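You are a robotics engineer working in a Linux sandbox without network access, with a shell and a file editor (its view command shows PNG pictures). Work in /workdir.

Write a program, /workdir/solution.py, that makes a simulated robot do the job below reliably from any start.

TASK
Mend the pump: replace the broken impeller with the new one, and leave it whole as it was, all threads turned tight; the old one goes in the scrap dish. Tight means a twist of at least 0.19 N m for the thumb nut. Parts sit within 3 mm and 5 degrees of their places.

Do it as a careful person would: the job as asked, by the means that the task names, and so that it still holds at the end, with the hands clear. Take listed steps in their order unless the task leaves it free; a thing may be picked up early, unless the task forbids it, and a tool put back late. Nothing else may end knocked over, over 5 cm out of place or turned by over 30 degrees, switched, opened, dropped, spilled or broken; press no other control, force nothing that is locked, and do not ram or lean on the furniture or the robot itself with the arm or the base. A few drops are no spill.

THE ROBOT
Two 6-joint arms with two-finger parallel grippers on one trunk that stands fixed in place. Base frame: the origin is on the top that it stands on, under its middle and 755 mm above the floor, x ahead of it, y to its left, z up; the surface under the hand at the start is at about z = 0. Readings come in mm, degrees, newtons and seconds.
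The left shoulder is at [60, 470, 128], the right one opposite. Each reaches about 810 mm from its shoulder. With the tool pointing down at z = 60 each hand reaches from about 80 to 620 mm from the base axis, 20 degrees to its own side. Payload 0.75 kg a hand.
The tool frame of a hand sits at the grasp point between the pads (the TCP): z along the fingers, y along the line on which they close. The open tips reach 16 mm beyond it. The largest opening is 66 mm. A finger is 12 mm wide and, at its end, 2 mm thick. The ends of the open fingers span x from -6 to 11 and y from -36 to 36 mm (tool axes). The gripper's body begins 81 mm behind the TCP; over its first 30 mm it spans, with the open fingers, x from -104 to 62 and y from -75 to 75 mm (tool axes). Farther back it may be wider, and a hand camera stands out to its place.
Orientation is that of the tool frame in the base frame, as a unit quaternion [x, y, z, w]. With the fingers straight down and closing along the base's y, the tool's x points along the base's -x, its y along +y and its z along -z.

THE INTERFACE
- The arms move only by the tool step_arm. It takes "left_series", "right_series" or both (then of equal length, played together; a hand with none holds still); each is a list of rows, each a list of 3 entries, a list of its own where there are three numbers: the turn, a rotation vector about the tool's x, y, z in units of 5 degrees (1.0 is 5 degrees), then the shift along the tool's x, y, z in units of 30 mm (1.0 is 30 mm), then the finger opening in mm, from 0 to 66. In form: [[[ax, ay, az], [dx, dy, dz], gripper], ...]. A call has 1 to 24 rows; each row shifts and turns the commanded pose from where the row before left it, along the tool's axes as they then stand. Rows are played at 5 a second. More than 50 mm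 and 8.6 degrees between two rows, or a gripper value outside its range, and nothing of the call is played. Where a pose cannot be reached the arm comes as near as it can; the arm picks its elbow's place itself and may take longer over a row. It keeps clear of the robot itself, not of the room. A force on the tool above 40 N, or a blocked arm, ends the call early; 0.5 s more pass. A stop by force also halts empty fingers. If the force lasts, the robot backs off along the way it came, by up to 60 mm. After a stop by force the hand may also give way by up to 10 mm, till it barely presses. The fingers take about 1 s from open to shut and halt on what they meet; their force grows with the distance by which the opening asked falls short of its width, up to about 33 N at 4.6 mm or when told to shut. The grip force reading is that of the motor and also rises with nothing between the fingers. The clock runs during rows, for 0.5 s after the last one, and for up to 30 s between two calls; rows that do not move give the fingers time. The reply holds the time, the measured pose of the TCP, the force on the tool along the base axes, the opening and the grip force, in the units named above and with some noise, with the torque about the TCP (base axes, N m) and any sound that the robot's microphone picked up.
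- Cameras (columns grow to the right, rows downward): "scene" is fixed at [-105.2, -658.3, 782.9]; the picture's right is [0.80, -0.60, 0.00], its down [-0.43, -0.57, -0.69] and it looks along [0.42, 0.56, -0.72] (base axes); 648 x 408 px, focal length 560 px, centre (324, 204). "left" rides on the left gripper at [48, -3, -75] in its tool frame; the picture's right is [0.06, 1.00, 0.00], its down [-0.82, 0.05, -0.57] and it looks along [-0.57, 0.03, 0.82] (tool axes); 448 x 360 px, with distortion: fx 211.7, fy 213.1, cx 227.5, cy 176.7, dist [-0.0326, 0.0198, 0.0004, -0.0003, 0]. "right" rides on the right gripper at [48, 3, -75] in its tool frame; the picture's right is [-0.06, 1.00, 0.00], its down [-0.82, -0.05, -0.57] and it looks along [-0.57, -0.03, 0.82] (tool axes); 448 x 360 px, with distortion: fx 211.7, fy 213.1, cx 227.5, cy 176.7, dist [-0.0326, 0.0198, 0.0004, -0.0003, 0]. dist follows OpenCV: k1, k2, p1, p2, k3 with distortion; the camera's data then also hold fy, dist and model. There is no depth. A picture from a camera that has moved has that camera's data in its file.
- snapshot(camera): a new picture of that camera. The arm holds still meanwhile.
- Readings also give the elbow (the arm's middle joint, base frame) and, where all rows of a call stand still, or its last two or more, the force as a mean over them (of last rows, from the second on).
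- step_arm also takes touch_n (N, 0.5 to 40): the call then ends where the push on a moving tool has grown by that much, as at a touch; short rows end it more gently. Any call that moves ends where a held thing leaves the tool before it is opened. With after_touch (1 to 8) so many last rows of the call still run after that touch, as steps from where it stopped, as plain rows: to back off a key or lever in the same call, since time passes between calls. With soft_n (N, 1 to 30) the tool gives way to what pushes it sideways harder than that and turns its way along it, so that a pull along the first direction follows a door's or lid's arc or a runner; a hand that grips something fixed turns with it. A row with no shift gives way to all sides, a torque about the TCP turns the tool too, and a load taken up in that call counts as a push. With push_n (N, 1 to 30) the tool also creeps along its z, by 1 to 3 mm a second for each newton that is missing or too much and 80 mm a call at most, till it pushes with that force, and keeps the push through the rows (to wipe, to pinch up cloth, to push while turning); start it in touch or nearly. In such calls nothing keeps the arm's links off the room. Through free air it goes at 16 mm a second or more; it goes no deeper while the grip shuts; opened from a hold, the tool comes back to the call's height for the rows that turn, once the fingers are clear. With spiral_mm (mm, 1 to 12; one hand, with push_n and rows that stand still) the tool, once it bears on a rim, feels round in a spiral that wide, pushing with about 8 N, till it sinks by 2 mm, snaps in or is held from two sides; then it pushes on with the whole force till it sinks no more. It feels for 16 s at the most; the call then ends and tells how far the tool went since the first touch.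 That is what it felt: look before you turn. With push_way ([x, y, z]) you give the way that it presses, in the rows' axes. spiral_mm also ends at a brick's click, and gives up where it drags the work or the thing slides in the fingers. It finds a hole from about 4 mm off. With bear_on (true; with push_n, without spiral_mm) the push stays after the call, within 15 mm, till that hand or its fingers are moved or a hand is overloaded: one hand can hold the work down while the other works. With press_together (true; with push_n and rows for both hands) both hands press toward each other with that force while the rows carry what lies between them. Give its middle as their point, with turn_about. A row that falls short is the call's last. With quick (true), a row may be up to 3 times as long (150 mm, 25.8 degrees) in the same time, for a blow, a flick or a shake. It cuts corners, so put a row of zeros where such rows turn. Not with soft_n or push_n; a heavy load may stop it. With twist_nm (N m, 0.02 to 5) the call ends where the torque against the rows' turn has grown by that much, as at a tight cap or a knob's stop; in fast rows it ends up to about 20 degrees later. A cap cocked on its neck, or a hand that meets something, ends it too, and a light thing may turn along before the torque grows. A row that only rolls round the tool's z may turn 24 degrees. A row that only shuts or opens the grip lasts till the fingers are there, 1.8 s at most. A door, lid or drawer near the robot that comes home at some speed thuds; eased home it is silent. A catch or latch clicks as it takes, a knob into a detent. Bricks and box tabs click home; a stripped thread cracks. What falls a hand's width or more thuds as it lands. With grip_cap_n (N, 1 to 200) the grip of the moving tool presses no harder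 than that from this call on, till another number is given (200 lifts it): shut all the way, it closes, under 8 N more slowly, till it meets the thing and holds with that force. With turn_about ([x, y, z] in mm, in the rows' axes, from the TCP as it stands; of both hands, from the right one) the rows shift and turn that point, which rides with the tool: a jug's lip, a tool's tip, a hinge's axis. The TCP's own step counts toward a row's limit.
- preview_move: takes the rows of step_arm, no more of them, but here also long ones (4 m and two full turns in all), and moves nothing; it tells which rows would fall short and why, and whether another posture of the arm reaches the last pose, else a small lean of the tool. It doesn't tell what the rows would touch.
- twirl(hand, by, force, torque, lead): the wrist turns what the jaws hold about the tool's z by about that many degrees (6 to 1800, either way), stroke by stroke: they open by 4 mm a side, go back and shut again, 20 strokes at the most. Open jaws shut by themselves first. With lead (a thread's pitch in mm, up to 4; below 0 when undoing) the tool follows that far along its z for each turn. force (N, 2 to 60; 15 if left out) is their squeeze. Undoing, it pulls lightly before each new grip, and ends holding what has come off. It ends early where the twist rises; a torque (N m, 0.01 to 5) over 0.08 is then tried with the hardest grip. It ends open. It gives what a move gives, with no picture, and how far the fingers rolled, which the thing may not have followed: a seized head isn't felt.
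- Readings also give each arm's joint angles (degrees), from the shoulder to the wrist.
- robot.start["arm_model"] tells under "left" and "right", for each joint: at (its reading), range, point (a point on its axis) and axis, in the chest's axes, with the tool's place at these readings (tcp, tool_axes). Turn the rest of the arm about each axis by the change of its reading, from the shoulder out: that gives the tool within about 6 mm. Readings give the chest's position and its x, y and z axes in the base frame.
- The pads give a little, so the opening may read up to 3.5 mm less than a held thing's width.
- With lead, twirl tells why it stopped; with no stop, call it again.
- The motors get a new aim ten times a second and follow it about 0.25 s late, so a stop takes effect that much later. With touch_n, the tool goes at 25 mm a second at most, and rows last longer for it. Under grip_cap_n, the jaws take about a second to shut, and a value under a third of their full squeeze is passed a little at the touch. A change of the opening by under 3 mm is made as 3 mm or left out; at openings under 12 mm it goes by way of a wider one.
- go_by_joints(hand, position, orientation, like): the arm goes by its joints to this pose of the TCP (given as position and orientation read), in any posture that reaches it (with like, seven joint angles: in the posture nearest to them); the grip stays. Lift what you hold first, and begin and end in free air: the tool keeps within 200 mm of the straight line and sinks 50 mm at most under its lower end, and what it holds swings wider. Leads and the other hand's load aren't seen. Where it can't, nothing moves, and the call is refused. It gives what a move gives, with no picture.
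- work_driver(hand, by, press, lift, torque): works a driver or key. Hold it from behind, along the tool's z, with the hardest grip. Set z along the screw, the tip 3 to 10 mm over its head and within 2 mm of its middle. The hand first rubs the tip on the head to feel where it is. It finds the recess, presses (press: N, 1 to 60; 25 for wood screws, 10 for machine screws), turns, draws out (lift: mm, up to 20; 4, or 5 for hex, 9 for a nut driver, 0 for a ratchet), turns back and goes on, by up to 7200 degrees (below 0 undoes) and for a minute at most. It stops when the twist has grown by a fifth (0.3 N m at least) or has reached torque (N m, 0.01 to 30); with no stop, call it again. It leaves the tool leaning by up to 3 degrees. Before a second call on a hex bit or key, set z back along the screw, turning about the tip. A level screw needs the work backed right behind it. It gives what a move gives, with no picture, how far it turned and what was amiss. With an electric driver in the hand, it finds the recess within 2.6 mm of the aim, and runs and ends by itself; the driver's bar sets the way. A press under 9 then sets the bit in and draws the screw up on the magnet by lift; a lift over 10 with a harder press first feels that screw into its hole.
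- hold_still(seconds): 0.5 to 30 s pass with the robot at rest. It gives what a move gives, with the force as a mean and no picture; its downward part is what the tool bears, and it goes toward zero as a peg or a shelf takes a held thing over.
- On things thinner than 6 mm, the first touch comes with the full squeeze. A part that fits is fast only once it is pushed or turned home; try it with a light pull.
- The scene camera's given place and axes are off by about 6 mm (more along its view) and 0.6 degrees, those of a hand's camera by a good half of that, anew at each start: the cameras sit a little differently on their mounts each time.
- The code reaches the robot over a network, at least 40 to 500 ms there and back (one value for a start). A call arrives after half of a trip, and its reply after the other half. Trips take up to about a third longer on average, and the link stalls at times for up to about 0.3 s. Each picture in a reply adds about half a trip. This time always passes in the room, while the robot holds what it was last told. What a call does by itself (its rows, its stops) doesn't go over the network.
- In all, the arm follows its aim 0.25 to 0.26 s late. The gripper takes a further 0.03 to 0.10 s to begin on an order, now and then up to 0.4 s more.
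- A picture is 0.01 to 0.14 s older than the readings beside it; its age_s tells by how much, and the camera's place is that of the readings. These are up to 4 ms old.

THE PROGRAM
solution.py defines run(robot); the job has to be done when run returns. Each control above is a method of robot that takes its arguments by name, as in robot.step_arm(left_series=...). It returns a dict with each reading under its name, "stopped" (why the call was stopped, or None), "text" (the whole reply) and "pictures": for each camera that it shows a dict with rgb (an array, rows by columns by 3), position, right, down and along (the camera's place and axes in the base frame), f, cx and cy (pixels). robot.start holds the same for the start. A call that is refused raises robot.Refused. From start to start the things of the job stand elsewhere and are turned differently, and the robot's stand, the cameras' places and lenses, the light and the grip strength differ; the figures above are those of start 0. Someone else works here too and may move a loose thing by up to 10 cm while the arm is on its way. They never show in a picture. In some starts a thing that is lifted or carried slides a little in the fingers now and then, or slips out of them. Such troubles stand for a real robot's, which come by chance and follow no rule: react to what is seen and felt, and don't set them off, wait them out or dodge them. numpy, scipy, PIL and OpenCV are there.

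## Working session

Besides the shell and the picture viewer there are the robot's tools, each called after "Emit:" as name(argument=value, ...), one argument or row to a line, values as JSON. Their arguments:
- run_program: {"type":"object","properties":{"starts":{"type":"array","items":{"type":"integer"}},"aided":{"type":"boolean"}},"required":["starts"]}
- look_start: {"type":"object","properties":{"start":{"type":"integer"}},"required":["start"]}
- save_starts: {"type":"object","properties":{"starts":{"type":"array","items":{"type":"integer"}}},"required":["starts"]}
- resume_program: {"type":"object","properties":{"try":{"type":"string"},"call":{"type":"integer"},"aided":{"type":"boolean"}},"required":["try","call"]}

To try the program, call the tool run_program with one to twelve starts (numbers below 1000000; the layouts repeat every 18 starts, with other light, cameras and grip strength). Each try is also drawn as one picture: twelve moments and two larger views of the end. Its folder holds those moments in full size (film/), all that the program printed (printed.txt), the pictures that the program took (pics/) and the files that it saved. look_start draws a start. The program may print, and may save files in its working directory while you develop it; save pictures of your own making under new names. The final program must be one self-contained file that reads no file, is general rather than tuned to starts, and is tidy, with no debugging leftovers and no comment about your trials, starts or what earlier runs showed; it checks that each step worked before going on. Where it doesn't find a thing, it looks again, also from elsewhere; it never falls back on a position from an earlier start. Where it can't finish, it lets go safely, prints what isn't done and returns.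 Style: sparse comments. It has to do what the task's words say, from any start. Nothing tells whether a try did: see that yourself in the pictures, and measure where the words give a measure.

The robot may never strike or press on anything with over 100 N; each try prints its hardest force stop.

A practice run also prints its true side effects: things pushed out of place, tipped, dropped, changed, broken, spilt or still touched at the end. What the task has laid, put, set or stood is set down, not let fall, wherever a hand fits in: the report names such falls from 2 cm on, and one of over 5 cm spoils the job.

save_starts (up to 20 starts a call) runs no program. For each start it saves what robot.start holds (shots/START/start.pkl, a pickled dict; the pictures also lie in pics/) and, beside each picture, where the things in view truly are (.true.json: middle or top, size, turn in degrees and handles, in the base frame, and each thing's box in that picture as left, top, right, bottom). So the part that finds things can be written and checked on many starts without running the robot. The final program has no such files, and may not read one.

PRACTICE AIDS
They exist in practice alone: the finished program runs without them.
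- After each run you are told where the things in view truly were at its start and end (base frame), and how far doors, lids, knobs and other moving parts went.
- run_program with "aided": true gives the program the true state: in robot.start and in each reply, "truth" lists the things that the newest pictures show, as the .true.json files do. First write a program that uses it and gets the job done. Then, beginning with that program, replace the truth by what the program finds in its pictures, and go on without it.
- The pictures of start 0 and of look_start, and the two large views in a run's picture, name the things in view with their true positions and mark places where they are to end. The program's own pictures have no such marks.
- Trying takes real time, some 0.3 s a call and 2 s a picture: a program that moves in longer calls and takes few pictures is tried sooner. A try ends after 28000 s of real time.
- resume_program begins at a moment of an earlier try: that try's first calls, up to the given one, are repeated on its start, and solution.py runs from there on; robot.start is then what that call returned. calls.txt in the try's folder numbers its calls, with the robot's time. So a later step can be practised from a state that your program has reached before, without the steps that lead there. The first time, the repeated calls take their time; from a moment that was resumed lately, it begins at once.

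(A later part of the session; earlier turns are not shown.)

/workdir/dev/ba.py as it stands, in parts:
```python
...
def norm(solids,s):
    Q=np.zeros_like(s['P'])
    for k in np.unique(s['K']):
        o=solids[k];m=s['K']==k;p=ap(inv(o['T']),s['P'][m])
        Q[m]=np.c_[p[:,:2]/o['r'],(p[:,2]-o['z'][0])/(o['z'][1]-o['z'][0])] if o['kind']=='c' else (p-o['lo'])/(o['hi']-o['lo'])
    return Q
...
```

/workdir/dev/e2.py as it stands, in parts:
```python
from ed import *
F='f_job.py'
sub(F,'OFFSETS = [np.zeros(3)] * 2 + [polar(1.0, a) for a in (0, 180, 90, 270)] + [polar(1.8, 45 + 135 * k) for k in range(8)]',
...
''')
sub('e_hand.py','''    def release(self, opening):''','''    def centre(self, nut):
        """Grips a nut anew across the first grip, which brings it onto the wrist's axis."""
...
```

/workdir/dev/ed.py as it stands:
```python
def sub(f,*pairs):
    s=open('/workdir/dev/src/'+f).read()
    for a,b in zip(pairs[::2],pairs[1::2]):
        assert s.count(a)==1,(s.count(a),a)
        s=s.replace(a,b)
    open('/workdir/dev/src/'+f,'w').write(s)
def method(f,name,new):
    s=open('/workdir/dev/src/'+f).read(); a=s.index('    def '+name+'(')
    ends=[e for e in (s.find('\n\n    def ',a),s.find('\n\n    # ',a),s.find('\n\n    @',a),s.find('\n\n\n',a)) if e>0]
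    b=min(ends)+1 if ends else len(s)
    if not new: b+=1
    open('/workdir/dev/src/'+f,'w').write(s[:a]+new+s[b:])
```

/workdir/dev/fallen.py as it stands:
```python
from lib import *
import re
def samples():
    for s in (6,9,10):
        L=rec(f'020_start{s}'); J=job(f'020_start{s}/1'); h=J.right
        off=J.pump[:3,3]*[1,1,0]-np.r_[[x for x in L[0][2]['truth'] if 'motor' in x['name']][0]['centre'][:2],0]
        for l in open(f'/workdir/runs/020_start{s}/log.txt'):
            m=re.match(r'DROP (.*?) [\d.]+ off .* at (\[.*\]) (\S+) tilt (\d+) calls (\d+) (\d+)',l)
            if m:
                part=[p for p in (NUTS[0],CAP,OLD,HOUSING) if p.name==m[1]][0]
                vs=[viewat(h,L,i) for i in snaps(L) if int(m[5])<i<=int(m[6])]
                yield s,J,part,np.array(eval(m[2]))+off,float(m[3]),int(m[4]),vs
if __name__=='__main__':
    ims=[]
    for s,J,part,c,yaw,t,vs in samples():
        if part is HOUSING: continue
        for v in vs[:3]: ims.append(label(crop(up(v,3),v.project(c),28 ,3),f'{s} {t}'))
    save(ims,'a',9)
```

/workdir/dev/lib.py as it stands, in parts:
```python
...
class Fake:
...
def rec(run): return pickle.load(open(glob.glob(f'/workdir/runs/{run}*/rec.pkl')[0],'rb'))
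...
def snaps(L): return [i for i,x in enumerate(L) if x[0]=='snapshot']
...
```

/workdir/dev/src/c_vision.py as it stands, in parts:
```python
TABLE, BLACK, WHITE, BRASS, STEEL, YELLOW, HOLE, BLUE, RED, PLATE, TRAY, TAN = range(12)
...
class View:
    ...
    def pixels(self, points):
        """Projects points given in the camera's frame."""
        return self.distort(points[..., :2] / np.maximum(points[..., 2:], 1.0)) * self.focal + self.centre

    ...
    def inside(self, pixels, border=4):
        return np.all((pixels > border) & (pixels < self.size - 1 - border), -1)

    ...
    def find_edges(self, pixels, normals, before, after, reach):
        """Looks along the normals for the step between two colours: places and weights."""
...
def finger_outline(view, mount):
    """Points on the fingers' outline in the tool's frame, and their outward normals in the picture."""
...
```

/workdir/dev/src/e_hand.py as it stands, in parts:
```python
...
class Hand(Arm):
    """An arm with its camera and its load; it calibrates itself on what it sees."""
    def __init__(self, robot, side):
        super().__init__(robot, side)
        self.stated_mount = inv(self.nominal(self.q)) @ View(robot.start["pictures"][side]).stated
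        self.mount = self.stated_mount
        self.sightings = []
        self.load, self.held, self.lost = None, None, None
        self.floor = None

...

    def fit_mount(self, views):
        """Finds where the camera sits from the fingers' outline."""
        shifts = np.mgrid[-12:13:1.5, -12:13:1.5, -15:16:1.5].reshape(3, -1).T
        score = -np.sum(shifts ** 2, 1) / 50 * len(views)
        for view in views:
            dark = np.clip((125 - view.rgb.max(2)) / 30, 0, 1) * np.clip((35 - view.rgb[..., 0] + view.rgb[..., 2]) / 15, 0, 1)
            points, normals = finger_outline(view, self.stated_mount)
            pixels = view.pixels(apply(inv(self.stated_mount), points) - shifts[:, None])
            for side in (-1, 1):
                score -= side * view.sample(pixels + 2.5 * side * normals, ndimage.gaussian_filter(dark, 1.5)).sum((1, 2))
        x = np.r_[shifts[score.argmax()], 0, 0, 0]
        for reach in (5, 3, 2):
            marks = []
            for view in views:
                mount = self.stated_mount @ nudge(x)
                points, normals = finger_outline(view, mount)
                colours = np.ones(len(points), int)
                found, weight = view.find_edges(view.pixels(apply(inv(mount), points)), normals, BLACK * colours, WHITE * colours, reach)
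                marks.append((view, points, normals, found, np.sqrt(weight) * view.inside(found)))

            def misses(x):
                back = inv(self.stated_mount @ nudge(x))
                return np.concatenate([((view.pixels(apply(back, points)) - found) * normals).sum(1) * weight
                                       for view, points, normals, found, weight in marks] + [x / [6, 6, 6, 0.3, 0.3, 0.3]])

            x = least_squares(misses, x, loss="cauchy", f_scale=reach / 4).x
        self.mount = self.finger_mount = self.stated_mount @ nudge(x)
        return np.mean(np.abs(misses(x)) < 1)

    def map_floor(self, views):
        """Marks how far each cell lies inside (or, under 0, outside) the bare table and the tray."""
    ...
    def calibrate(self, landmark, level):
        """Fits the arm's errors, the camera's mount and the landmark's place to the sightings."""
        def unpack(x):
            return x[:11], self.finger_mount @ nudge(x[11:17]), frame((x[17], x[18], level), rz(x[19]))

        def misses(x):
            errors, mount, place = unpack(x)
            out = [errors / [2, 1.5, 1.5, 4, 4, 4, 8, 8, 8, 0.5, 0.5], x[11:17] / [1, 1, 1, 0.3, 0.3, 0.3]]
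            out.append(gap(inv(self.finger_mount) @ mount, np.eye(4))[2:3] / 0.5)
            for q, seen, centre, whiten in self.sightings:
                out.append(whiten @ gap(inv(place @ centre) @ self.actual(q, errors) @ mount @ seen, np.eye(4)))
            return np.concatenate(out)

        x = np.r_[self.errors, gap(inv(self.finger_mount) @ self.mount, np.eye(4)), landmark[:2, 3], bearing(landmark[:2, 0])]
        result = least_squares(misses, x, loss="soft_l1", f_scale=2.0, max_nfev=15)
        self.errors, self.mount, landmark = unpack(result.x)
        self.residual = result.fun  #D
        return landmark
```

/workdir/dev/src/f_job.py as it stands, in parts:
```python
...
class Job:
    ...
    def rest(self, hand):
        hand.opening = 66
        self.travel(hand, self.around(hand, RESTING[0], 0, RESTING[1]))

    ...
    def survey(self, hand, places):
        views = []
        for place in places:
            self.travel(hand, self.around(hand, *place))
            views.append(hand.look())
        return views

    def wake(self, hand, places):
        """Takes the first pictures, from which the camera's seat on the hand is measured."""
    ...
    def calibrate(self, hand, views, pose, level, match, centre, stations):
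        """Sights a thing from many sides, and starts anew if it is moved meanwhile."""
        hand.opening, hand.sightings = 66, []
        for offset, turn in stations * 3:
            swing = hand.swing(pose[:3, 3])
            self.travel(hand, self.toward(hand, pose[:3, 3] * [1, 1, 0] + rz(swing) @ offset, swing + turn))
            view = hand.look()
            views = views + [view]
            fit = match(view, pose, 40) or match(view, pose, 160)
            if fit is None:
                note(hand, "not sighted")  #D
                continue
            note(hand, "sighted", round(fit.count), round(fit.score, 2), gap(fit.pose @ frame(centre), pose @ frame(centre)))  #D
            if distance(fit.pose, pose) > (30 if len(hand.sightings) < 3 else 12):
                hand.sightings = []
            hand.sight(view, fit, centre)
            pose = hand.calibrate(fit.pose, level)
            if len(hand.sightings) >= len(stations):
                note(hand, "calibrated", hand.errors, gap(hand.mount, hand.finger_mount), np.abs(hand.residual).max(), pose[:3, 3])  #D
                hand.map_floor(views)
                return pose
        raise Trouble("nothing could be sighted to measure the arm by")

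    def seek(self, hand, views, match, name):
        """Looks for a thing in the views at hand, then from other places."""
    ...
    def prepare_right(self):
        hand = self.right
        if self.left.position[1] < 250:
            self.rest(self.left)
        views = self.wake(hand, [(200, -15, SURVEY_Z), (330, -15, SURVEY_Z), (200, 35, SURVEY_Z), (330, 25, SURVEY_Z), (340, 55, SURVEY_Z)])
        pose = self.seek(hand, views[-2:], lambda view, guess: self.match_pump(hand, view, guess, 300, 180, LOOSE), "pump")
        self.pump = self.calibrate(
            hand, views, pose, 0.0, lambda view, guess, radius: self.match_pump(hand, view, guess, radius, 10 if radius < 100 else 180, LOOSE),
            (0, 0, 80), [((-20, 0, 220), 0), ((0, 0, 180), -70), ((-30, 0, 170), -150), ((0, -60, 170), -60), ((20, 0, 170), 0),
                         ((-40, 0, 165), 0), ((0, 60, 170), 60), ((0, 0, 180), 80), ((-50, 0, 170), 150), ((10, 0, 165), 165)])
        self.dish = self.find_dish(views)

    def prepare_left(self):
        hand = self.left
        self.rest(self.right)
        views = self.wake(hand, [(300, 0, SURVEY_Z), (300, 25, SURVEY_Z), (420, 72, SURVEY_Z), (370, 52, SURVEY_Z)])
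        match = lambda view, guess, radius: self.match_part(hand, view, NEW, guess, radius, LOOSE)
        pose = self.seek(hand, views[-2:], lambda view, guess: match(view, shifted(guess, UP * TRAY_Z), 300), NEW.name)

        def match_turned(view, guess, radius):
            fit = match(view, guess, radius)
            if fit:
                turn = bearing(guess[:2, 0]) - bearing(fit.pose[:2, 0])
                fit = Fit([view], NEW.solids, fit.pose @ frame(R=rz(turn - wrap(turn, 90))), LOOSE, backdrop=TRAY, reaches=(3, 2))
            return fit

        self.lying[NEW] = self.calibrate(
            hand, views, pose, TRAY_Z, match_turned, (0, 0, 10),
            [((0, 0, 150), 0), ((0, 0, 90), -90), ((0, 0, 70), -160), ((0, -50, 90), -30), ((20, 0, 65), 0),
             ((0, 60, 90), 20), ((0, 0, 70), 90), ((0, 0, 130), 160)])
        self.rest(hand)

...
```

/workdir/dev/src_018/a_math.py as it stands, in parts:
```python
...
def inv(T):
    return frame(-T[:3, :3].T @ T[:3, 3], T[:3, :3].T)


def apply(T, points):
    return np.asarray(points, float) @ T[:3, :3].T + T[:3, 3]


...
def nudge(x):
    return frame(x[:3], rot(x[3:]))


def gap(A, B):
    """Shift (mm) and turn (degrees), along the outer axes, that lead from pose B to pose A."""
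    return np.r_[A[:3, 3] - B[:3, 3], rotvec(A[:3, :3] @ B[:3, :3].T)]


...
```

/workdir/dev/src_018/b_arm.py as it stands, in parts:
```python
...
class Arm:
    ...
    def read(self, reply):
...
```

View /workdir/pics/a.png

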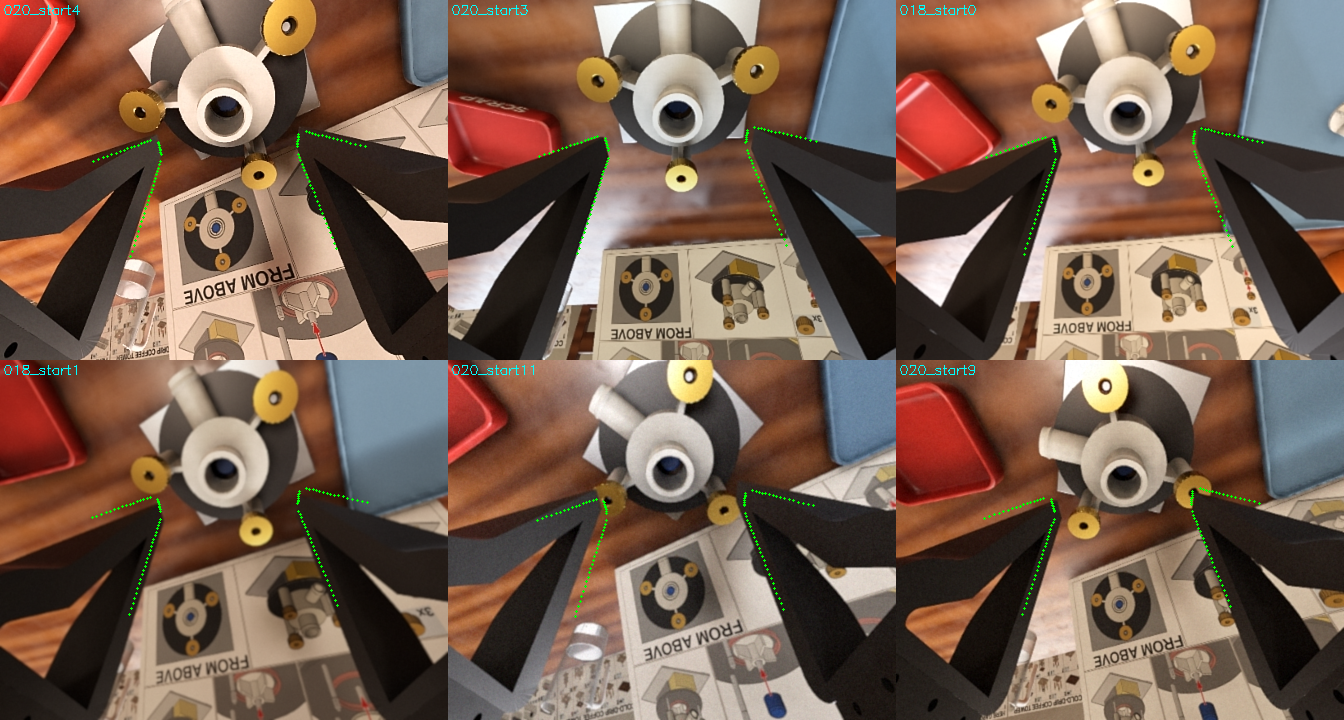

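```bash
cd /workdir/dev && cp -r src src_e3 && cat > e4.py <<'E'
from ed import *
sub('e_hand.py','''        self.mount = self.stated_mount
        self.sightings = []
''','''        self.mount = self.likely_mount = self.stated_mount
        self.mount_spread, self.sightings = np.array([4, 4, 6, 0.4, 0.4, 0.4]), []
''')
method('e_hand.py','fit_mount','''    def fit_mount(self, views):
        """Refines where the camera sits from the fingers' outline, if that is clear and agrees with the rest."""
        x = np.zeros(6)
        for reach in (6, 4, 3, 2):
            marks = []
            for view in views:
                mount = self.mount @ nudge(x)
                points, normals = finger_outline(view, mount)
                colours = np.ones(len(points), int)
                found, weight = view.find_edges(view.pixels(apply(inv(mount), points)), normals, BLACK * colours, WHITE * colours, reach)
                marks.append((view, points, normals, found, np.sqrt(weight) * view.inside(found)))

            def misses(x):
                back = inv(self.mount @ nudge(x))
                return np.concatenate([((view.pixels(apply(back, points)) - found) * normals).sum(1) * weight
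                                       for view, points, normals, found, weight in marks] + [x / [2, 2, 2, 0.15, 0.15, 0.15]])

            x = least_squares(misses, x, loss="cauchy", f_scale=reach / 4).x
        note(self, "fingers", np.mean(np.abs(misses(x)) < 1), x, gap(self.mount, self.stated_mount))  #D
        if np.mean(np.abs(misses(x)) < 1) > 0.8 and np.linalg.norm(x[:3]) < 5:
            self.likely_mount, self.mount_spread = self.mount @ nudge(x), np.array([1, 1, 0.5, 0.3, 0.3, 0.3])
''')
sub('e_hand.py','''self.finger_mount @ nudge(x[11:17])''','''self.likely_mount @ nudge(x[11:17])''',
'''            out = [errors / [2, 1.5, 1.5, 4, 4, 4, 8, 8, 8, 0.5, 0.5], x[11:17] / [1, 1, 1, 0.3, 0.3, 0.3]]
            out.append(gap(inv(self.finger_mount) @ mount, np.eye(4))[2:3] / 0.5)
''','''            out = [errors / [2, 1.5, 1.5, 4, 4, 4, 8, 8, 1.5, 0.5, 0.5], x[11:17] / self.mount_spread]
''','gap(inv(self.finger_mount) @ self.mount, np.eye(4))','gap(inv(self.likely_mount) @ self.mount, np.eye(4))')
method('f_job.py','wake','')
sub('f_job.py','''            if len(hand.sightings) >= len(stations):
                note(hand, "calibrated", hand.errors, gap(hand.mount, hand.finger_mount), np.abs(hand.residual).max(), pose[:3, 3])  #D
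                hand.map_floor(views)
''','''            if len(hand.sightings) >= len(stations):
                note(hand, "free", hand.errors, np.abs(hand.residual).max(), pose[:3, 3])  #D
                hand.fit_mount(views)
                pose = hand.calibrate(pose, level)
                note(hand, "calibrated", hand.errors, gap(hand.mount, hand.stated_mount), np.abs(hand.residual).max(), pose[:3, 3])  #D
                hand.map_floor(views)
''','views = self.wake(hand, [(200, -15','views = self.survey(hand, [(200, -15','views = self.wake(hand, [(300, 0,','views = self.survey(hand, [(300, 0,')
E
python3 e4.py && cat > t41.py <<'E'
from lib import *
def note(h,*a):
    if a[0] in ('free','fingers','calibrated','not sighted'): print('  ',h.side[0],*[round(x,2) if isinstance(x,float) else x for x in a])
for run in sys.argv[1:]:
    L=rec(run); print(run,[t['centre'] for t in L[0][2]['truth'] if 'motor' in t['name']])
    J=Job(Fake(L[0][2])); J.travel=lambda *a: None; J.rest=lambda *a: None
    for h in (J.right,J.left):
        it=iter([i for i in snaps(L) if L[i][1]['camera']==h.side])
        def look(h=h,it=it):
            i=next(it); j=i
            while h.side+'_position' not in L[j][2]: j-=1
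            h.read(L[j][2]); h.robot.snapshot=lambda camera: L[i][2]
            return Hand.look(h)
        h.look=look
    J.prepare_right()
    if run.startswith('018'): J.prepare_left()
E
(python3 t41.py 020_start4 020_start11 018_start0 018_start1 018_start2 020_start3 > o1.txt 2>&1 &  python3 t41.py 018_start5 018_start7 018_start8 020_start6 020_start9 020_start10 > o2.txt 2>&1; wait); cat o1.txt o2.txt | sed 's/  */ /g' | cut -c1-170
```

```text
020_start4 [[399.0, -138.0, 52.0]]
020_start11 [[375.0, -140.0, 52.0]]
018_start0 [[229.0, -112.0, 52.0]]
018_start1 [[355.0, -94.0, 52.0]]
018_start2 [[299.0, -129.0, 52.0]]
020_start3 [[226.0, -130.0, 52.0]]
018_start5 [[406.0, -106.0, 52.0]]
018_start7 [[360.0, -110.0, 52.0]]
018_start8 [[311.0, -109.0, 52.0]]
020_start6 [[360.0, -120.0, 52.0]]
020_start9 [[345.0, -124.0, 52.0]]
020_start10 [[334.0, -107.0, 52.0]]
```

```bash
cd /workdir/dev && sed -i 's/^for run in sys.argv/import lib; lib.note=note\nfor run in sys.argv/' t41.py && (python3 t41.py 020_start4 020_start11 018_start0 018_start1 018_start2 020_start3 > o1.txt 2>&1 &  python3 t41.py 018_start5 018_start7 018_start8 020_start6 020_start9 020_start10 > o2.txt 2>&1; wait); cat o1.txt o2.txt | sed 's/  */ /g;s/\[ /[/g' | cut -c1-170
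```

```text
020_start4 [[399.0, -138.0, 52.0]]
 r free [0. 0.43 0.02 0.47 -0.19 -1.35 0. -0. 0.44 0.11 0.02] 2.2 [397.8 -136.82 0. ]
 r fingers 0.97 [1. -0.84 2.1 -0.22 -0.27 -0.03] [-1.18 0. -3.67 0.18 0.2 -0.01]
 r calibrated [0. 0.28 -0.01 0.47 -0.13 -1.53 0. -0. 1.96 0.06 -0.02] [-1.21 0.17 -1.52 0.19 0.2 0.16] 2.16 [397.56 -137.05 0. ]
020_start11 [[375.0, -140.0, 52.0]]
 r free [0. 0.05 -0.2 1.54 -0.73 0.14 0. -0. 0.21 0.01 -0.02] 3.0 [376.31 -135.41 0. ]
 r fingers 0.97 [0.08 -1.44 0.21 0.07 -0.16 -0.02] [-4.62 2.9 -4.17 -0.27 0.18 -0.03]
 r calibrated [0. 0.02 -0.2 1.54 -0.7 0.08 0. 0. 0.41 0. -0.01] [-4.63 2.95 -3.8 -0.27 0.18 0.04] 3.0 [376.26 -135.46 0. ]
018_start0 [[229.0, -112.0, 52.0]]
 r free [0. 0.64 -0.23 -2.18 2.06 1.94 0. -0. 0.37 0.28 0.26] 2.77 [229.79 -115.33 0. ]
 r fingers 0.99 [0.57 -0.64 -1.06 -0.23 -0.3 0.07] [-1.01 -2.48 -0.8 -0.23 0.37 0.04]
 r calibrated [-0. 0.66 -0.19 -2.18 2.03 1.67 -0. 0. -0.32 0.29 0.28] [-1. -2.26 -1.71 -0.23 0.37 0.31] 2.72 [229.81 -115.29 0. ]
 l free [0. -0.55 0.45 2.38 -1.3 0.55 -0. -0. -0.38 -0.29 0.01] 2.66 [302.9 136.01 6. ]
 l fingers 1.0 [-0.28 -0.39 -0.22 -0.23 0.24 -0.11] [-4.49 0.38 3.79 -0.02 0.36 -0.01]
 l calibrated [0. -0.53 0.46 2.39 -1.31 0.32 0. -0. -0.39 -0.28 0. ] [-4.44 0.14 3.68 -0.04 0.34 -0.23] 2.74 [302.82 136.05 6. ]
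018_start1 [[355.0, -94.0, 52.0]]
 r free [0. 0.08 -0.24 3.63 3.92 0.78 0. 0. 0.52 -0.05 0.34] 2.83 [338.37 -84.06 0. ]
 r fingers 0.98 [1.03 -1.17 0.28 -0.1 -0.35 0.05] [3.3 -0.48 -0.82 -0.01 -0.04 0.01]
 r calibrated [-0. 0.06 -0.27 3.63 3.93 0.46 -0. 0. 0.84 -0.05 0.32] [3.29 -0.18 -0.39 0. -0.05 0.32] 2.83 [338.33 -84.09 0. ]
 l free [0. -0.36 -0.24 -1.85 0.53 2.68 0. 0. -0.21 -0.23 -0.13] 3.53 [295.3 154.81 6. ]
 l fingers 1.0 [0.17 -0.9 -0.08 -0.24 0.18 0.01] [0.4 -1.12 1.12 0.04 -0.07 -0.02]
 l calibrated [0. -0.34 -0.24 -1.84 0.55 2.58 -0. -0. -0.14 -0.2 -0.14] [0.6 -1.23 1.31 0.02 -0.15 -0.11] 3.65 [295.17 154.88 6. ]
018_start2 [[299.0, -129.0, 52.0]]
 r free [0. 1.26 -0.39 -2.74 -0.1 0.31 0. 0. -0.02 0.42 0.09] 3.1 [307.06 -133.42 0. ]
 r fingers 0.98 [0.48 -1.79 0.88 -0.18 -0.11 0.04] [-1.8 -1.46 -6.94 0.09 0.08 0.01]
 r calibrated [0. 1.21 -0.4 -2.74 -0.04 0.17 -0. 0. 0.66 0.41 0.11] [-1.79 -1.35 -5.87 0.09 0.08 0.15] 3.13 [307.02 -133.47 0. ]
 l not sighted
 l free [0. -0.4 0.5 -2.28 -1.44 -0.75 0. 0. -0.31 -0.27 0.01] 1.7 [282.85 115.82 6. ]
 l fingers 0.99 [-0.23 -1.39 1.18 -0.22 0.31 0.11] [-1.41 2.15 2.89 0.17 0.17 -0.01]
 l calibrated [-0. -0.58 0.63 -2.27 -1.39 -0.88 -0. 0. 0.2 -0.28 0.09] [-1.31 1.99 4.42 0.14 0.14 -0.09] 1.78 [282.64 116.06 6. ]
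020_start3 [[226.0, -130.0, 52.0]]
 r free [-0. 0.95 0.25 0.02 1.24 -0.95 -0. -0. 0.17 0.51 -0.02] 3.18 [221.77 -129.72 0. ]
 r fingers 0.98 [1.09 -2.71 1.66 -0.13 -0.29 -0.07] [-2.69 -1.86 1.61 -0.07 0.23 0. ]
 r calibrated [0. 0.87 0.18 0.02 1.32 -1.13 0. -0. 1.71 0.48 -0.05] [-2.7 -1.7 3.62 -0.07 0.22 0.18] 3.2 [221.71 -129.85 0. ]
018_start5 [[406.0, -106.0, 52.0]]
 r free [-0. 0.51 -0.34 -3. -1.05 -1.23 -0. 0. 0.24 0.03 -0. ] 1.96 [418.17 -113.11 0. ]
 r fingers 0.98 [-0.04 -1.21 -0.06 -0.07 -0.39 0.2 ] [-0.9 1.1 -6.24 0.22 0.07 -0.02]
 r calibrated [-0. 0.51 -0.34 -3. -1.05 -1.58 0. 0. 0.27 0.03 -0. ] [-0.91 1.38 -6.19 0.22 0.06 0.32] 1.95 [418.16 -113.12 0. ]
 l free [0. -0.19 0.29 -2.36 0.31 -0.18 0. 0. 0.03 -0.08 -0.12] 2.31 [357.09 111.63 6. ]
 l fingers 0.99 [-0.19 -0.92 -1.12 -0.3 0.05 0.15] [-5.5 -0.41 -0.61 -0.07 0.18 0.01]
 l calibrated [-0. -0.04 0.27 -2.36 0.3 -0.09 -0. -0. -0.31 -0.03 -0.15] [-5.32 -0.45 -1.57 -0.11 0.12 0.09] 2.23 [356.98 111.72 6. ]
018_start7 [[360.0, -110.0, 52.0]]
 r free [-0. 0.32 -0.63 -3.81 -3.7 -0.77 0. -0. 0.97 -0.06 0.04] 3.01 [382.57 -119.72 0. ]
 r fingers 0.98 [1.12 0.37 -0.51 -0.28 -0.19 -0.08] [-2.4 0.66 -2.73 0.02 -0.13 -0.01]
 r calibrated [-0. 0.36 -0.6 -3.82 -3.74 -0.87 0. 0. 0.68 -0.05 0.05] [-2.39 0.77 -3.32 0.02 -0.13 0.09] 2.98 [382.62 -119.65 0. ]
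 l free [-0. -0.63 0.9 2.8 -0.08 1.13 -0. 0. 0.66 -0.19 0.08] 1.65 [282.51 138.44 6. ]
 l fingers 0.99 [-0.18 -0.64 0.36 -0.31 0.16 0.08] [-0.2 0.29 -10.32 -0.21 0.09 -0.02]
 l calibrated [-0. -0.67 0.94 2.81 -0.07 1.08 0. 0. 0.8 -0.18 0.11] [-0.11 0.13 -9.88 -0.26 0.05 -0.05] 1.7 [282.41 138.52 6. ]
018_start8 [[311.0, -109.0, 52.0]]
 r free [0. 0.41 -0.16 1.11 -0.11 -3.17 0. 0. 0.03 0.18 0.16] 2.06 [310.58 -105.57 0. ]
 r fingers 0.98 [-0.78 -0.96 1. -0.28 -0.21 -0.07] [2.06 -0.69 -0.78 -0.21 0.32 -0.02]
 r calibrated [-0. 0.33 -0.17 1.11 -0.04 -3.15 0. 0. 0.69 0.15 0.19] [2.06 -0.71 0.39 -0.21 0.32 -0.04] 2.07 [310.5 -105.7 0. ]
 l free [0. -0.24 0.33 -3.47 -2.17 -1.65 0. 0. -0.34 -0.37 0. ] 2.87 [260.69 107.11 6. ]
 l fingers 0.99 [-0.62 -0.89 -0.04 -0.29 0.34 -0.06] [-3.72 -0.69 7.61 0. 0.31 0.02]
 l calibrated [-0. -0.21 0.35 -3.45 -2.18 -1.93 -0. -0. -0.2 -0.33 -0. ] [-3.61 -1.02 7.82 -0.04 0.26 -0.23] 3.06 [260.52 107.18 6. ]
020_start6 [[360.0, -120.0, 52.0]]
 r free [-0. -0.19 0.62 -1.38 -0.57 1.52 -0. 0. -0.5 -0.12 -0.04] 2.13 [360.95 -123.52 0. ]
 r fingers 0.98 [0.42 -1.36 2.8 -0.21 -0.33 0.15] [0.06 -1.19 1.05 -0.35 0.32 0.02]
 r calibrated [-0. -0.42 0.59 -1.38 -0.37 1.19 0. -0. 1.13 -0.2 0. ] [0.02 -0.9 4.11 -0.35 0.32 0.35] 2.24 [360.64 -123.9 0. ]
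020_start9 [[345.0, -124.0, 52.0]]
 r free [-0. 0.32 -0.49 -0.16 -1.33 3.7 -0. 0. 0.13 0.03 -0.02] 2.79 [351.99 -123.16 0. ]
 r fingers 0.98 [-0.24 -1.42 0.59 -0.25 -0.23 -0.14] [3.16 -0.76 -4.05 0.02 -0.1 0.04]
 r calibrated [0. 0.26 -0.5 -0.16 -1.27 3.69 -0. 0. 0.52 0.01 0. ] [3.18 -0.75 -3.24 0.02 -0.11 0.06] 2.78 [351.9 -123.24 0. ]
020_start10 [[334.0, -107.0, 52.0]]
 r free [-0. 0.08 -0.01 3.27 -0.18 -1.5 0. 0. 0.01 0.02 0. ] 1.81 [328.18 -99.75 0. ]
 r fingers 0.98 [1.34 -1.31 1.32 -0.29 -0.19 -0.04] [0.1 1.77 0.26 0.04 0.18 -0.03]
 r calibrated [-0. 0.02 -0.04 3.27 -0.08 -1.64 0. 0. 0.9 0. 0.04] [0.08 1.91 1.77 0.05 0.18 0.12] 1.8 [328.1 -99.85 0. ]
```

```bash
cd /workdir/runs && grep -l "slipped\|left the tool\|leaves" */log.txt */printed.txt 2>/dev/null; for r in 018_start2 020_start11 016_start2 015_start2 014_start2; do echo == $r; grep -n -B3 -A3 "LOST\|slipped" $r/log.txt | cut -c1-230 | head -24; done
```

```text
016_start2/log.txt
018_start2/log.txt
020_start11/log.txt
020_start4/log.txt
018_start2/printed.txt
020_start11/printed.txt
020_start4/printed.txt
== 018_start2
28-72 112 r over seat thumb nut 39 1.0 -0.13 |Fz -3 Tz -0.03 w 65.9
29-111 191 r park thumb nut [385. -355. 0.] |Fz -8 Tz -0.02 w 22.3
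30-112 194 r STOP stopped in row 11 (right hand): the held thing left the tool; the commanded pose is now th |Fz -2 Tz -0.03 w 0.0
31:112 194 r TROUBLE the thumb nut slipped out |Fz -2 Tz -0.03 w 0.0
32:113 194 r LOST [362.45 -175.76 162.39] mot 299 -129 52 -105 0; imp 275 110 16 -90 0; hou 297 -128 90 -105 0; cap 299 -129 83 -105 0; nut 408 -245 8 -151 180; nut 290 -77 104 -105 0; nut 265 -168 104 -105 0; imp 299 -129 66 -105
33-117 203 r spotted thumb nut 29 0.81 [48.48 -71.11 -0.38] |Fz 11 Tz 0.1 w 65.7
34-121 210 r found thumb nut 35 0.76 [2.23 -3.5 -1.04] 73 0.81 [1.09 -1.68 -4.36 0.01] |Fz -2 Tz -0.03 w 65.5
35-126 218 r park thumb nut [385. -355. 0.] |Fz -8 Tz -0.04 w 22.1
== 020_start11
15-40 62 r over seat thumb nut 51 0.88 -0.41 |Fz 3 Tz 0.03 w 65.9
16-84 149 r depth thumb nut 174 0.79 28.06 0.82 |Fz 6 Tz -0.04 w 22.2
17-85 152 r STOP stopped in row 7 (right hand): the held thing left the tool; the commanded pose is now the |Fz 4 Tz -0.02 w 0.0
18:85 152 r TROUBLE the thumb nut slipped out |Fz 4 Tz -0.02 w 0.0
19-92 165 r pump 468 0.85 [1.92 -0.31 0.19 -0.01 -0.03 0.9] |Fz 4 Tz 0.07 w 65.9
20-92 165 r over seat thumb nut 56 0.95 5.38 |Fz 4 Tz 0.07 w 65.9
21-96 171 r corners |Fz 8 Tz 0.02 w 23.7
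22-99 175 r take thumb nut [-0.72 -0.75 17.5] |Fz 1 Tz 0.08 w 22.2
23-100 178 r STOP stopped in row 6 (right hand): the held thing left the tool; the commanded pose is now the |Fz -2 Tz 0.05 w 0.0
24:100 178 r TROUBLE the thumb nut slipped out |Fz -2 Tz 0.05 w 0.0
25-106 188 r pump 466 0.87 [3.23 3.2 0.06 -0.24 -0.13 7.49] |Fz 2 Tz 0.03 w 65.9
26-106 188 r over seat thumb nut 64 0.93 -0.08 |Fz 2 Tz 0.03 w 65.9
27-119 204 r settled 7 [-0.64 -0.31 -0.88 0.32 0.08 -0.07] |Fz -1 Tz 0.03 w 35.9
== 016_start2
75- return self.send(rows, aim, **options)
76- ~~~~~~~~~^^^^^^^^^^^^^^^^^^^^^^
77- File "solution.py", line 672, in send
78: raise Slip(f"the {self.load.name} slipped out")
79:<run_path>.Slip: the housing slipped out
80-
== 015_start2
== 014_start2
```

```bash
cd /workdir/runs && grep -h "twists\|down " 018_start0/log.txt 018_start7/log.txt 017*/log.txt 019*/log.txt 021*/log.txt| cut -c1-200 | head -30; tail -40 021_start11/log.txt | cut -c1-200
```

```text
536 925 r down 0.95 107.31 |Fz 6 Tz -0.21 w 22.0
539 928 r twists [0.24 0.41 0.45] |Fz -0 Tz 0.44 w 22.0
612 1078 r down 1.18 112.24 |Fz -3 Tz -0.26 w 22.0
622 1087 r twists [0.35 0.33 0.42 0.37] |Fz -0 Tz 0.38 w 22.0
699 1237 r down 0.86 106.89 |Fz -0 Tz -0.31 w 22.0
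703 1240 r twists [0.25 0.34 0.43 0.45] |Fz 3 Tz 0.46 w 22.0
492 850 r down 0.63 115.27 |Fz 2 Tz -0.36 w 22.0
504 861 r twists [0.24 0.3 0.43 0.44] |Fz 1 Tz 0.45 w 22.0
570 1000 r down 0.57 116.28 |Fz -0 Tz -0.32 w 22.3
582 1011 r twists [0.21 0.34 0.48 0.48] |Fz 4 Tz 0.5 w 22.3
650 1142 r down 0.89 111.81 |Fz -7 Tz -0.31 w 22.3
661 1152 r twists [0.23 0.38 0.4] |Fz 0 Tz 0.38 w 22.0
41 165 r pump 471 0.84 [1.78 -0.32 0.1 0.02 -0.07 0.9] |Fz 4 Tz 0.05 w 65.9
41 165 r over seat thumb nut 60 0.98 5.33 |Fz 4 Tz 0.05 w 65.9
47 173 r corners |Fz 2 Tz 0.0 w 23.7
51 176 r gripped 5.33 [424.73 -113.87 122.83] mot 376 -140 52 -66 0; nut 424 -119 110 144 0; nut 337 -106 104 -65 0; |Fz 2 Tz 0.06 w 22.2
53 178 r roll 9.08 -0.53 [424.73 -113.77 122.83] |Fz 0 Tz -0.52 w 22.2
54 178 r mot 376 -140 52 -66 0; nut 424 -119 110 145 0; nut 337 -106 104 -65 0; |Fz 0 Tz -0.52 w 22.2
56 180 r depth thumb nut 237 0.98 26.08 0.1 |Fz -0 Tz 0.05 w 22.2
58 182 r depth thumb nut 238 0.97 36.03 0.12 |Fz -1 Tz -0.01 w 22.2
59 182 r part 9.95 mot 376 -140 52 -66 0; nut 425 -117 120 145 0; nut 337 -106 104 -65 0; |Fz -1 Tz -0.01 w 22.2
60 182 r depth thumb nut 237 0.96 36.03 0.1 |Fz -1 Tz -0.01 w 22.2
62 184 r depth thumb nut 237 0.96 45.85 0.13 |Fz -4 Tz 0.01 w 22.2
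63 184 r part 9.81 mot 376 -140 52 -66 0; nut 426 -116 130 145 1; nut 337 -106 104 -65 0; |Fz -4 Tz 0.01 w 22.2
```

```bash
cd /workdir/runs && for r in 009_start2 014_start2 015_start2 016_start2; do echo == $r; grep "CHECKPOINT\|STOP\|DONE\|Slip\|park" $r/log.txt | cut -c1-150 | head -14; done; grep -n "LOST\|slipped" -B2 020_start4/log.txt | cut -c1-200; cat 018_start2/printed.txt | head; grep -c . 018_start2/calls.txt; sed -n 108,114p 018_start2/calls.txt | cut -c1-200; grep "in hand" 018_start2/log.txt 020_start11/log.txt | cut -c1-200
```

```text
== 009_start2
== 014_start2
== 015_start2
=== CHECKPOINT 0 call 0 time 0.0 find the pump
== 016_start2
=== CHECKPOINT 0 call 0 time 0.0 find the pump
=== CHECKPOINT 1 call 31 time 45.2 find the new impeller
=== CHECKPOINT 2 call 61 time 103.3 take a thumb nut off
102 186 r park thumb nut [365. -305. 0.] |Fz -7 Tz -0.06 w 22.3
=== CHECKPOINT 3 call 111 time 202.5 take a thumb nut off
162 295 r park thumb nut [160 -240 0.] |Fz -7 Tz 0.0 w 23.7
170 311 r STOP stopped in row 6 (right hand): the force on the tool passed its limit at 40 N (the readings are from after the stop); the commanded pos
=== CHECKPOINT 4 call 173 time 314.7 take a thumb nut off
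212 395 r park thumb nut [90 -235. 0.] |Fz -7 Tz 0.01 w 23.8
220 411 r STOP stopped in row 6 (right hand): the force on the tool passed its limit at 45 N (the readings are from after the stop); the commanded pos
=== CHECKPOINT 5 call 223 time 414.3 take the housing off
235 432 r park housing [430 -515. 0.] |Fz -9 Tz -0.05 w 29.1
236 436 r STOP stopped in row 13 (right hand): the held thing left the tool; the commanded pose is now the measured one |Fz 2 Tz 0.02 w 0.0
 self.park(HOUSING)
18-48 73 r over seat thumb nut 58 0.95 -0.05 |Fz 3 Tz -0.05 w 65.8
19-54 83 r STOP stopped in row 9 (right hand): the held thing left the tool; the commanded pose is now the |Fz 1 Tz 0.01 w 0.0
20:54 83 r TROUBLE the thumb nut slipped out |Fz 1 Tz 0.01 w 0.0
Trouble: the thumb nut slipped out
Trouble: the broken impeller can't be found
Trouble: the broken impeller can't be found
Trouble: the broken impeller can't be found
Trouble: the broken impeller can't be found
400
108 184.1 s step_arm
109 185.3 s step_arm
110 188.8 s step_arm
111 190.6 s step_arm
112 193.9 s step_arm
113 194.1 s snapshot
114 194.9 s go_by_joints
018_start2/log.txt:128 222 r in hand thumb nut 26 0.59 [-0.4 -0.3 0 0 0 -0.] 36 0.77 [-1.9 0 3.4 -2.6 8. 0.] |Fz -2 Tz 0.11 w 22.1
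018_start2/log.txt:180 327 r in hand thumb nut 37 0.79 [-0.3 -0.3 0 0 0 0.] 42 0.89 [0.6 -0.3 -1.3 -0.1 0 -0.] |Fz 6 Tz 0.01 w 22.1
018_start2/log.txt:231 432 r in hand thumb nut 35 0.8 [-0.1 -0.2 0 0 0.1 -0.] 40 0.88 [0.2 -0.1 0.3 -0.9 2.5 -0.] |Fz 4 Tz 0.04 w 22.1
018_start2/log.txt:248 461 r in hand housing 263 0.85 [0.9 -0.1 -0.3 0 0.2 0.1] 281 0.91 [0.9 -0.2 -1. 0 0.1 0.1] |Fz -2 Tz 0.01 w 29.1
018_start2/log.txt:287 536 r in hand shaft cap 26 1.0 [0.5 -0.3 0 0 0 -0.] 26 1.0 [0.6 -0.3 -0.1 -0.1 0 -0.] |Fz 2 Tz 0.0 w 14.1
018_start2/log.txt:313 579 r in hand broken impeller 50 0.86 [-1. -0.6 0 -0.2 0.1 0.] 62 0.99 [-0.9 -0.5 -0.3 -1.6 0.5 -0.6] |Fz 4 Tz 0.03 w 15.0grep: 009_start2/log.txt: No such file or directory
```

```bash
cd /workdir/dev && cat exp12.py; grep -h DROP ../runs/020_start{6,9,10}/log.txt | cut -c1-150; python3 fallen.py
```

```text
def run(robot):
    robot=Rec(robot); rng=np.random.default_rng(int(abs(robot.start['right_position'][0])*10))
    try:
        job=Job(robot); hand=job.right; job.prepare_right(); keep(job,1)
        def drop(part):
            job.fetch(hand,part); place=job.free_place(part); z=rng.choice([70,110,145])+part.grip[1]
            way=polar(60,rng.uniform(0,360)); head=hand.swing(place)+rng.uniform(-60,60)
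            job.travel(hand,job.toward(hand,place+UP*z-way,head)); hand.load=None
            steps=hand.path(job.toward(hand,place+UP*z+way,head),25,7.5,None); op=hand.opening
            rows=[]
            for k,(a,b) in enumerate(zip([hand.aim]+steps,steps)):
                s=gap(inv(hand.command(a))@hand.command(b),np.eye(4)); rows.append([(s[3:]/5).tolist(),(s[:3]/30).tolist(),66.0])
            hand.opening=66; hand.send(rows,steps[-1]); job.rest(hand)
            r=robot.snapshot(camera='scene'); key={OLD:'broken',CAP:'cap',HOUSING:'housing'}.get(part,'nut')
            c=[t for t in r['truth'] if key in t['name'] and 'centre' in t and all(np.hypot(*(np.array(t['centre'])-p[:3,3])[:2])>8 for p in job.lying.values()) and t['centre'][2]<60]
            if not c: log('DROP',part.name,z,'not seen'); return
            t=min(c,key=lambda t:np.hypot(*(np.array(t['centre'])-place)[:2])); p=np.array(t['centre'])*[1,1,0]
            job.lying[part]=frame(p); first=robot.n()
            for turn,h in ((-120,70),(0,70),(120,70),(60,170)):
                hd=hand.swing(p)+turn
                job.travel(hand,job.toward(hand,job.above(p-polar(35,hd)+UP*(h+part.height-16),part),hd)); hand.look()
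            log('DROP',part.name,z,'off',(p-place)[:2].round(),'at',t['centre'],t['yaw'],'tilt',t['tilt'],'calls',first,robot.n())
        job.park=drop
        for k,(name,step) in enumerate(job.steps()):
            if 2<=k<=6: attempt(job,step,2)
        job.grasp_fitted(OLD, hand.swing(job.pump[:3, 3])); job.lift_off(OLD, 35, 4); drop(OLD); keep(job,8)
    except Exception:
        log(traceback.format_exc()); print('failed')
    finally:
        robot.dump()
DROP thumb nut 92 off [42. -64.] at [437.0, -454.0, 8.0] -170.0 tilt 180 calls 96 106
DROP thumb nut 167 off [-112. -56.] at [283.0, -446.0, 8.0] -92.0 tilt 180 calls 155 164
DROP thumb nut 132 off [131. -113.] at [526.0, -503.0, 8.0] 6.0 tilt 180 calls 216 226
DROP housing 176 off [73. -92.] at [428.0, -642.0, 34.0] -111.0 tilt 0 calls 242 252
DROP shaft cap 89 off [27. 67.] at [422.0, -323.0, 7.0] -32.0 tilt 180 calls 291 300
DROP broken impeller 93.5 off [-28. 57.] at [367.0, -333.0, 10.0] -175.0 tilt 0 calls 317 326
DROP thumb nut 92 off [-51. -64.] at [339.0, -434.0, 8.0] 165.0 tilt 180 calls 91 100
DROP thumb nut 132 not seen
DROP thumb nut 92 not seen
DROP housing 136 not seen
DROP shaft cap 89 not seen
DROP broken impeller 168.5 not seen
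DROP thumb nut 132 off [18. -80.] at [348.0, -375.0, 12.0] -8.0 tilt 90 calls 90 100
DROP thumb nut 92 off [-62. -34.] at [293.0, -329.0, 11.0] -56.0 tilt 50 calls 150 160
DROP thumb nut 167 off [81. -38.] at [426.0, -333.0, 12.0] 33.0 tilt 90 calls 209 219
DROP housing 211 off [52. 51.] at [347.0, -439.0, 34.0] -135.0 tilt 0 calls 235 244
DROP shaft cap 164 off [70 42.] at [420.0, -258.0, 7.0] -44.0 tilt 90 calls 281 291
DROP broken impeller 168.5 off [-150 147.] at [205.0, -148.0, 12.0] -82.0 tilt 129 calls 307 317
```

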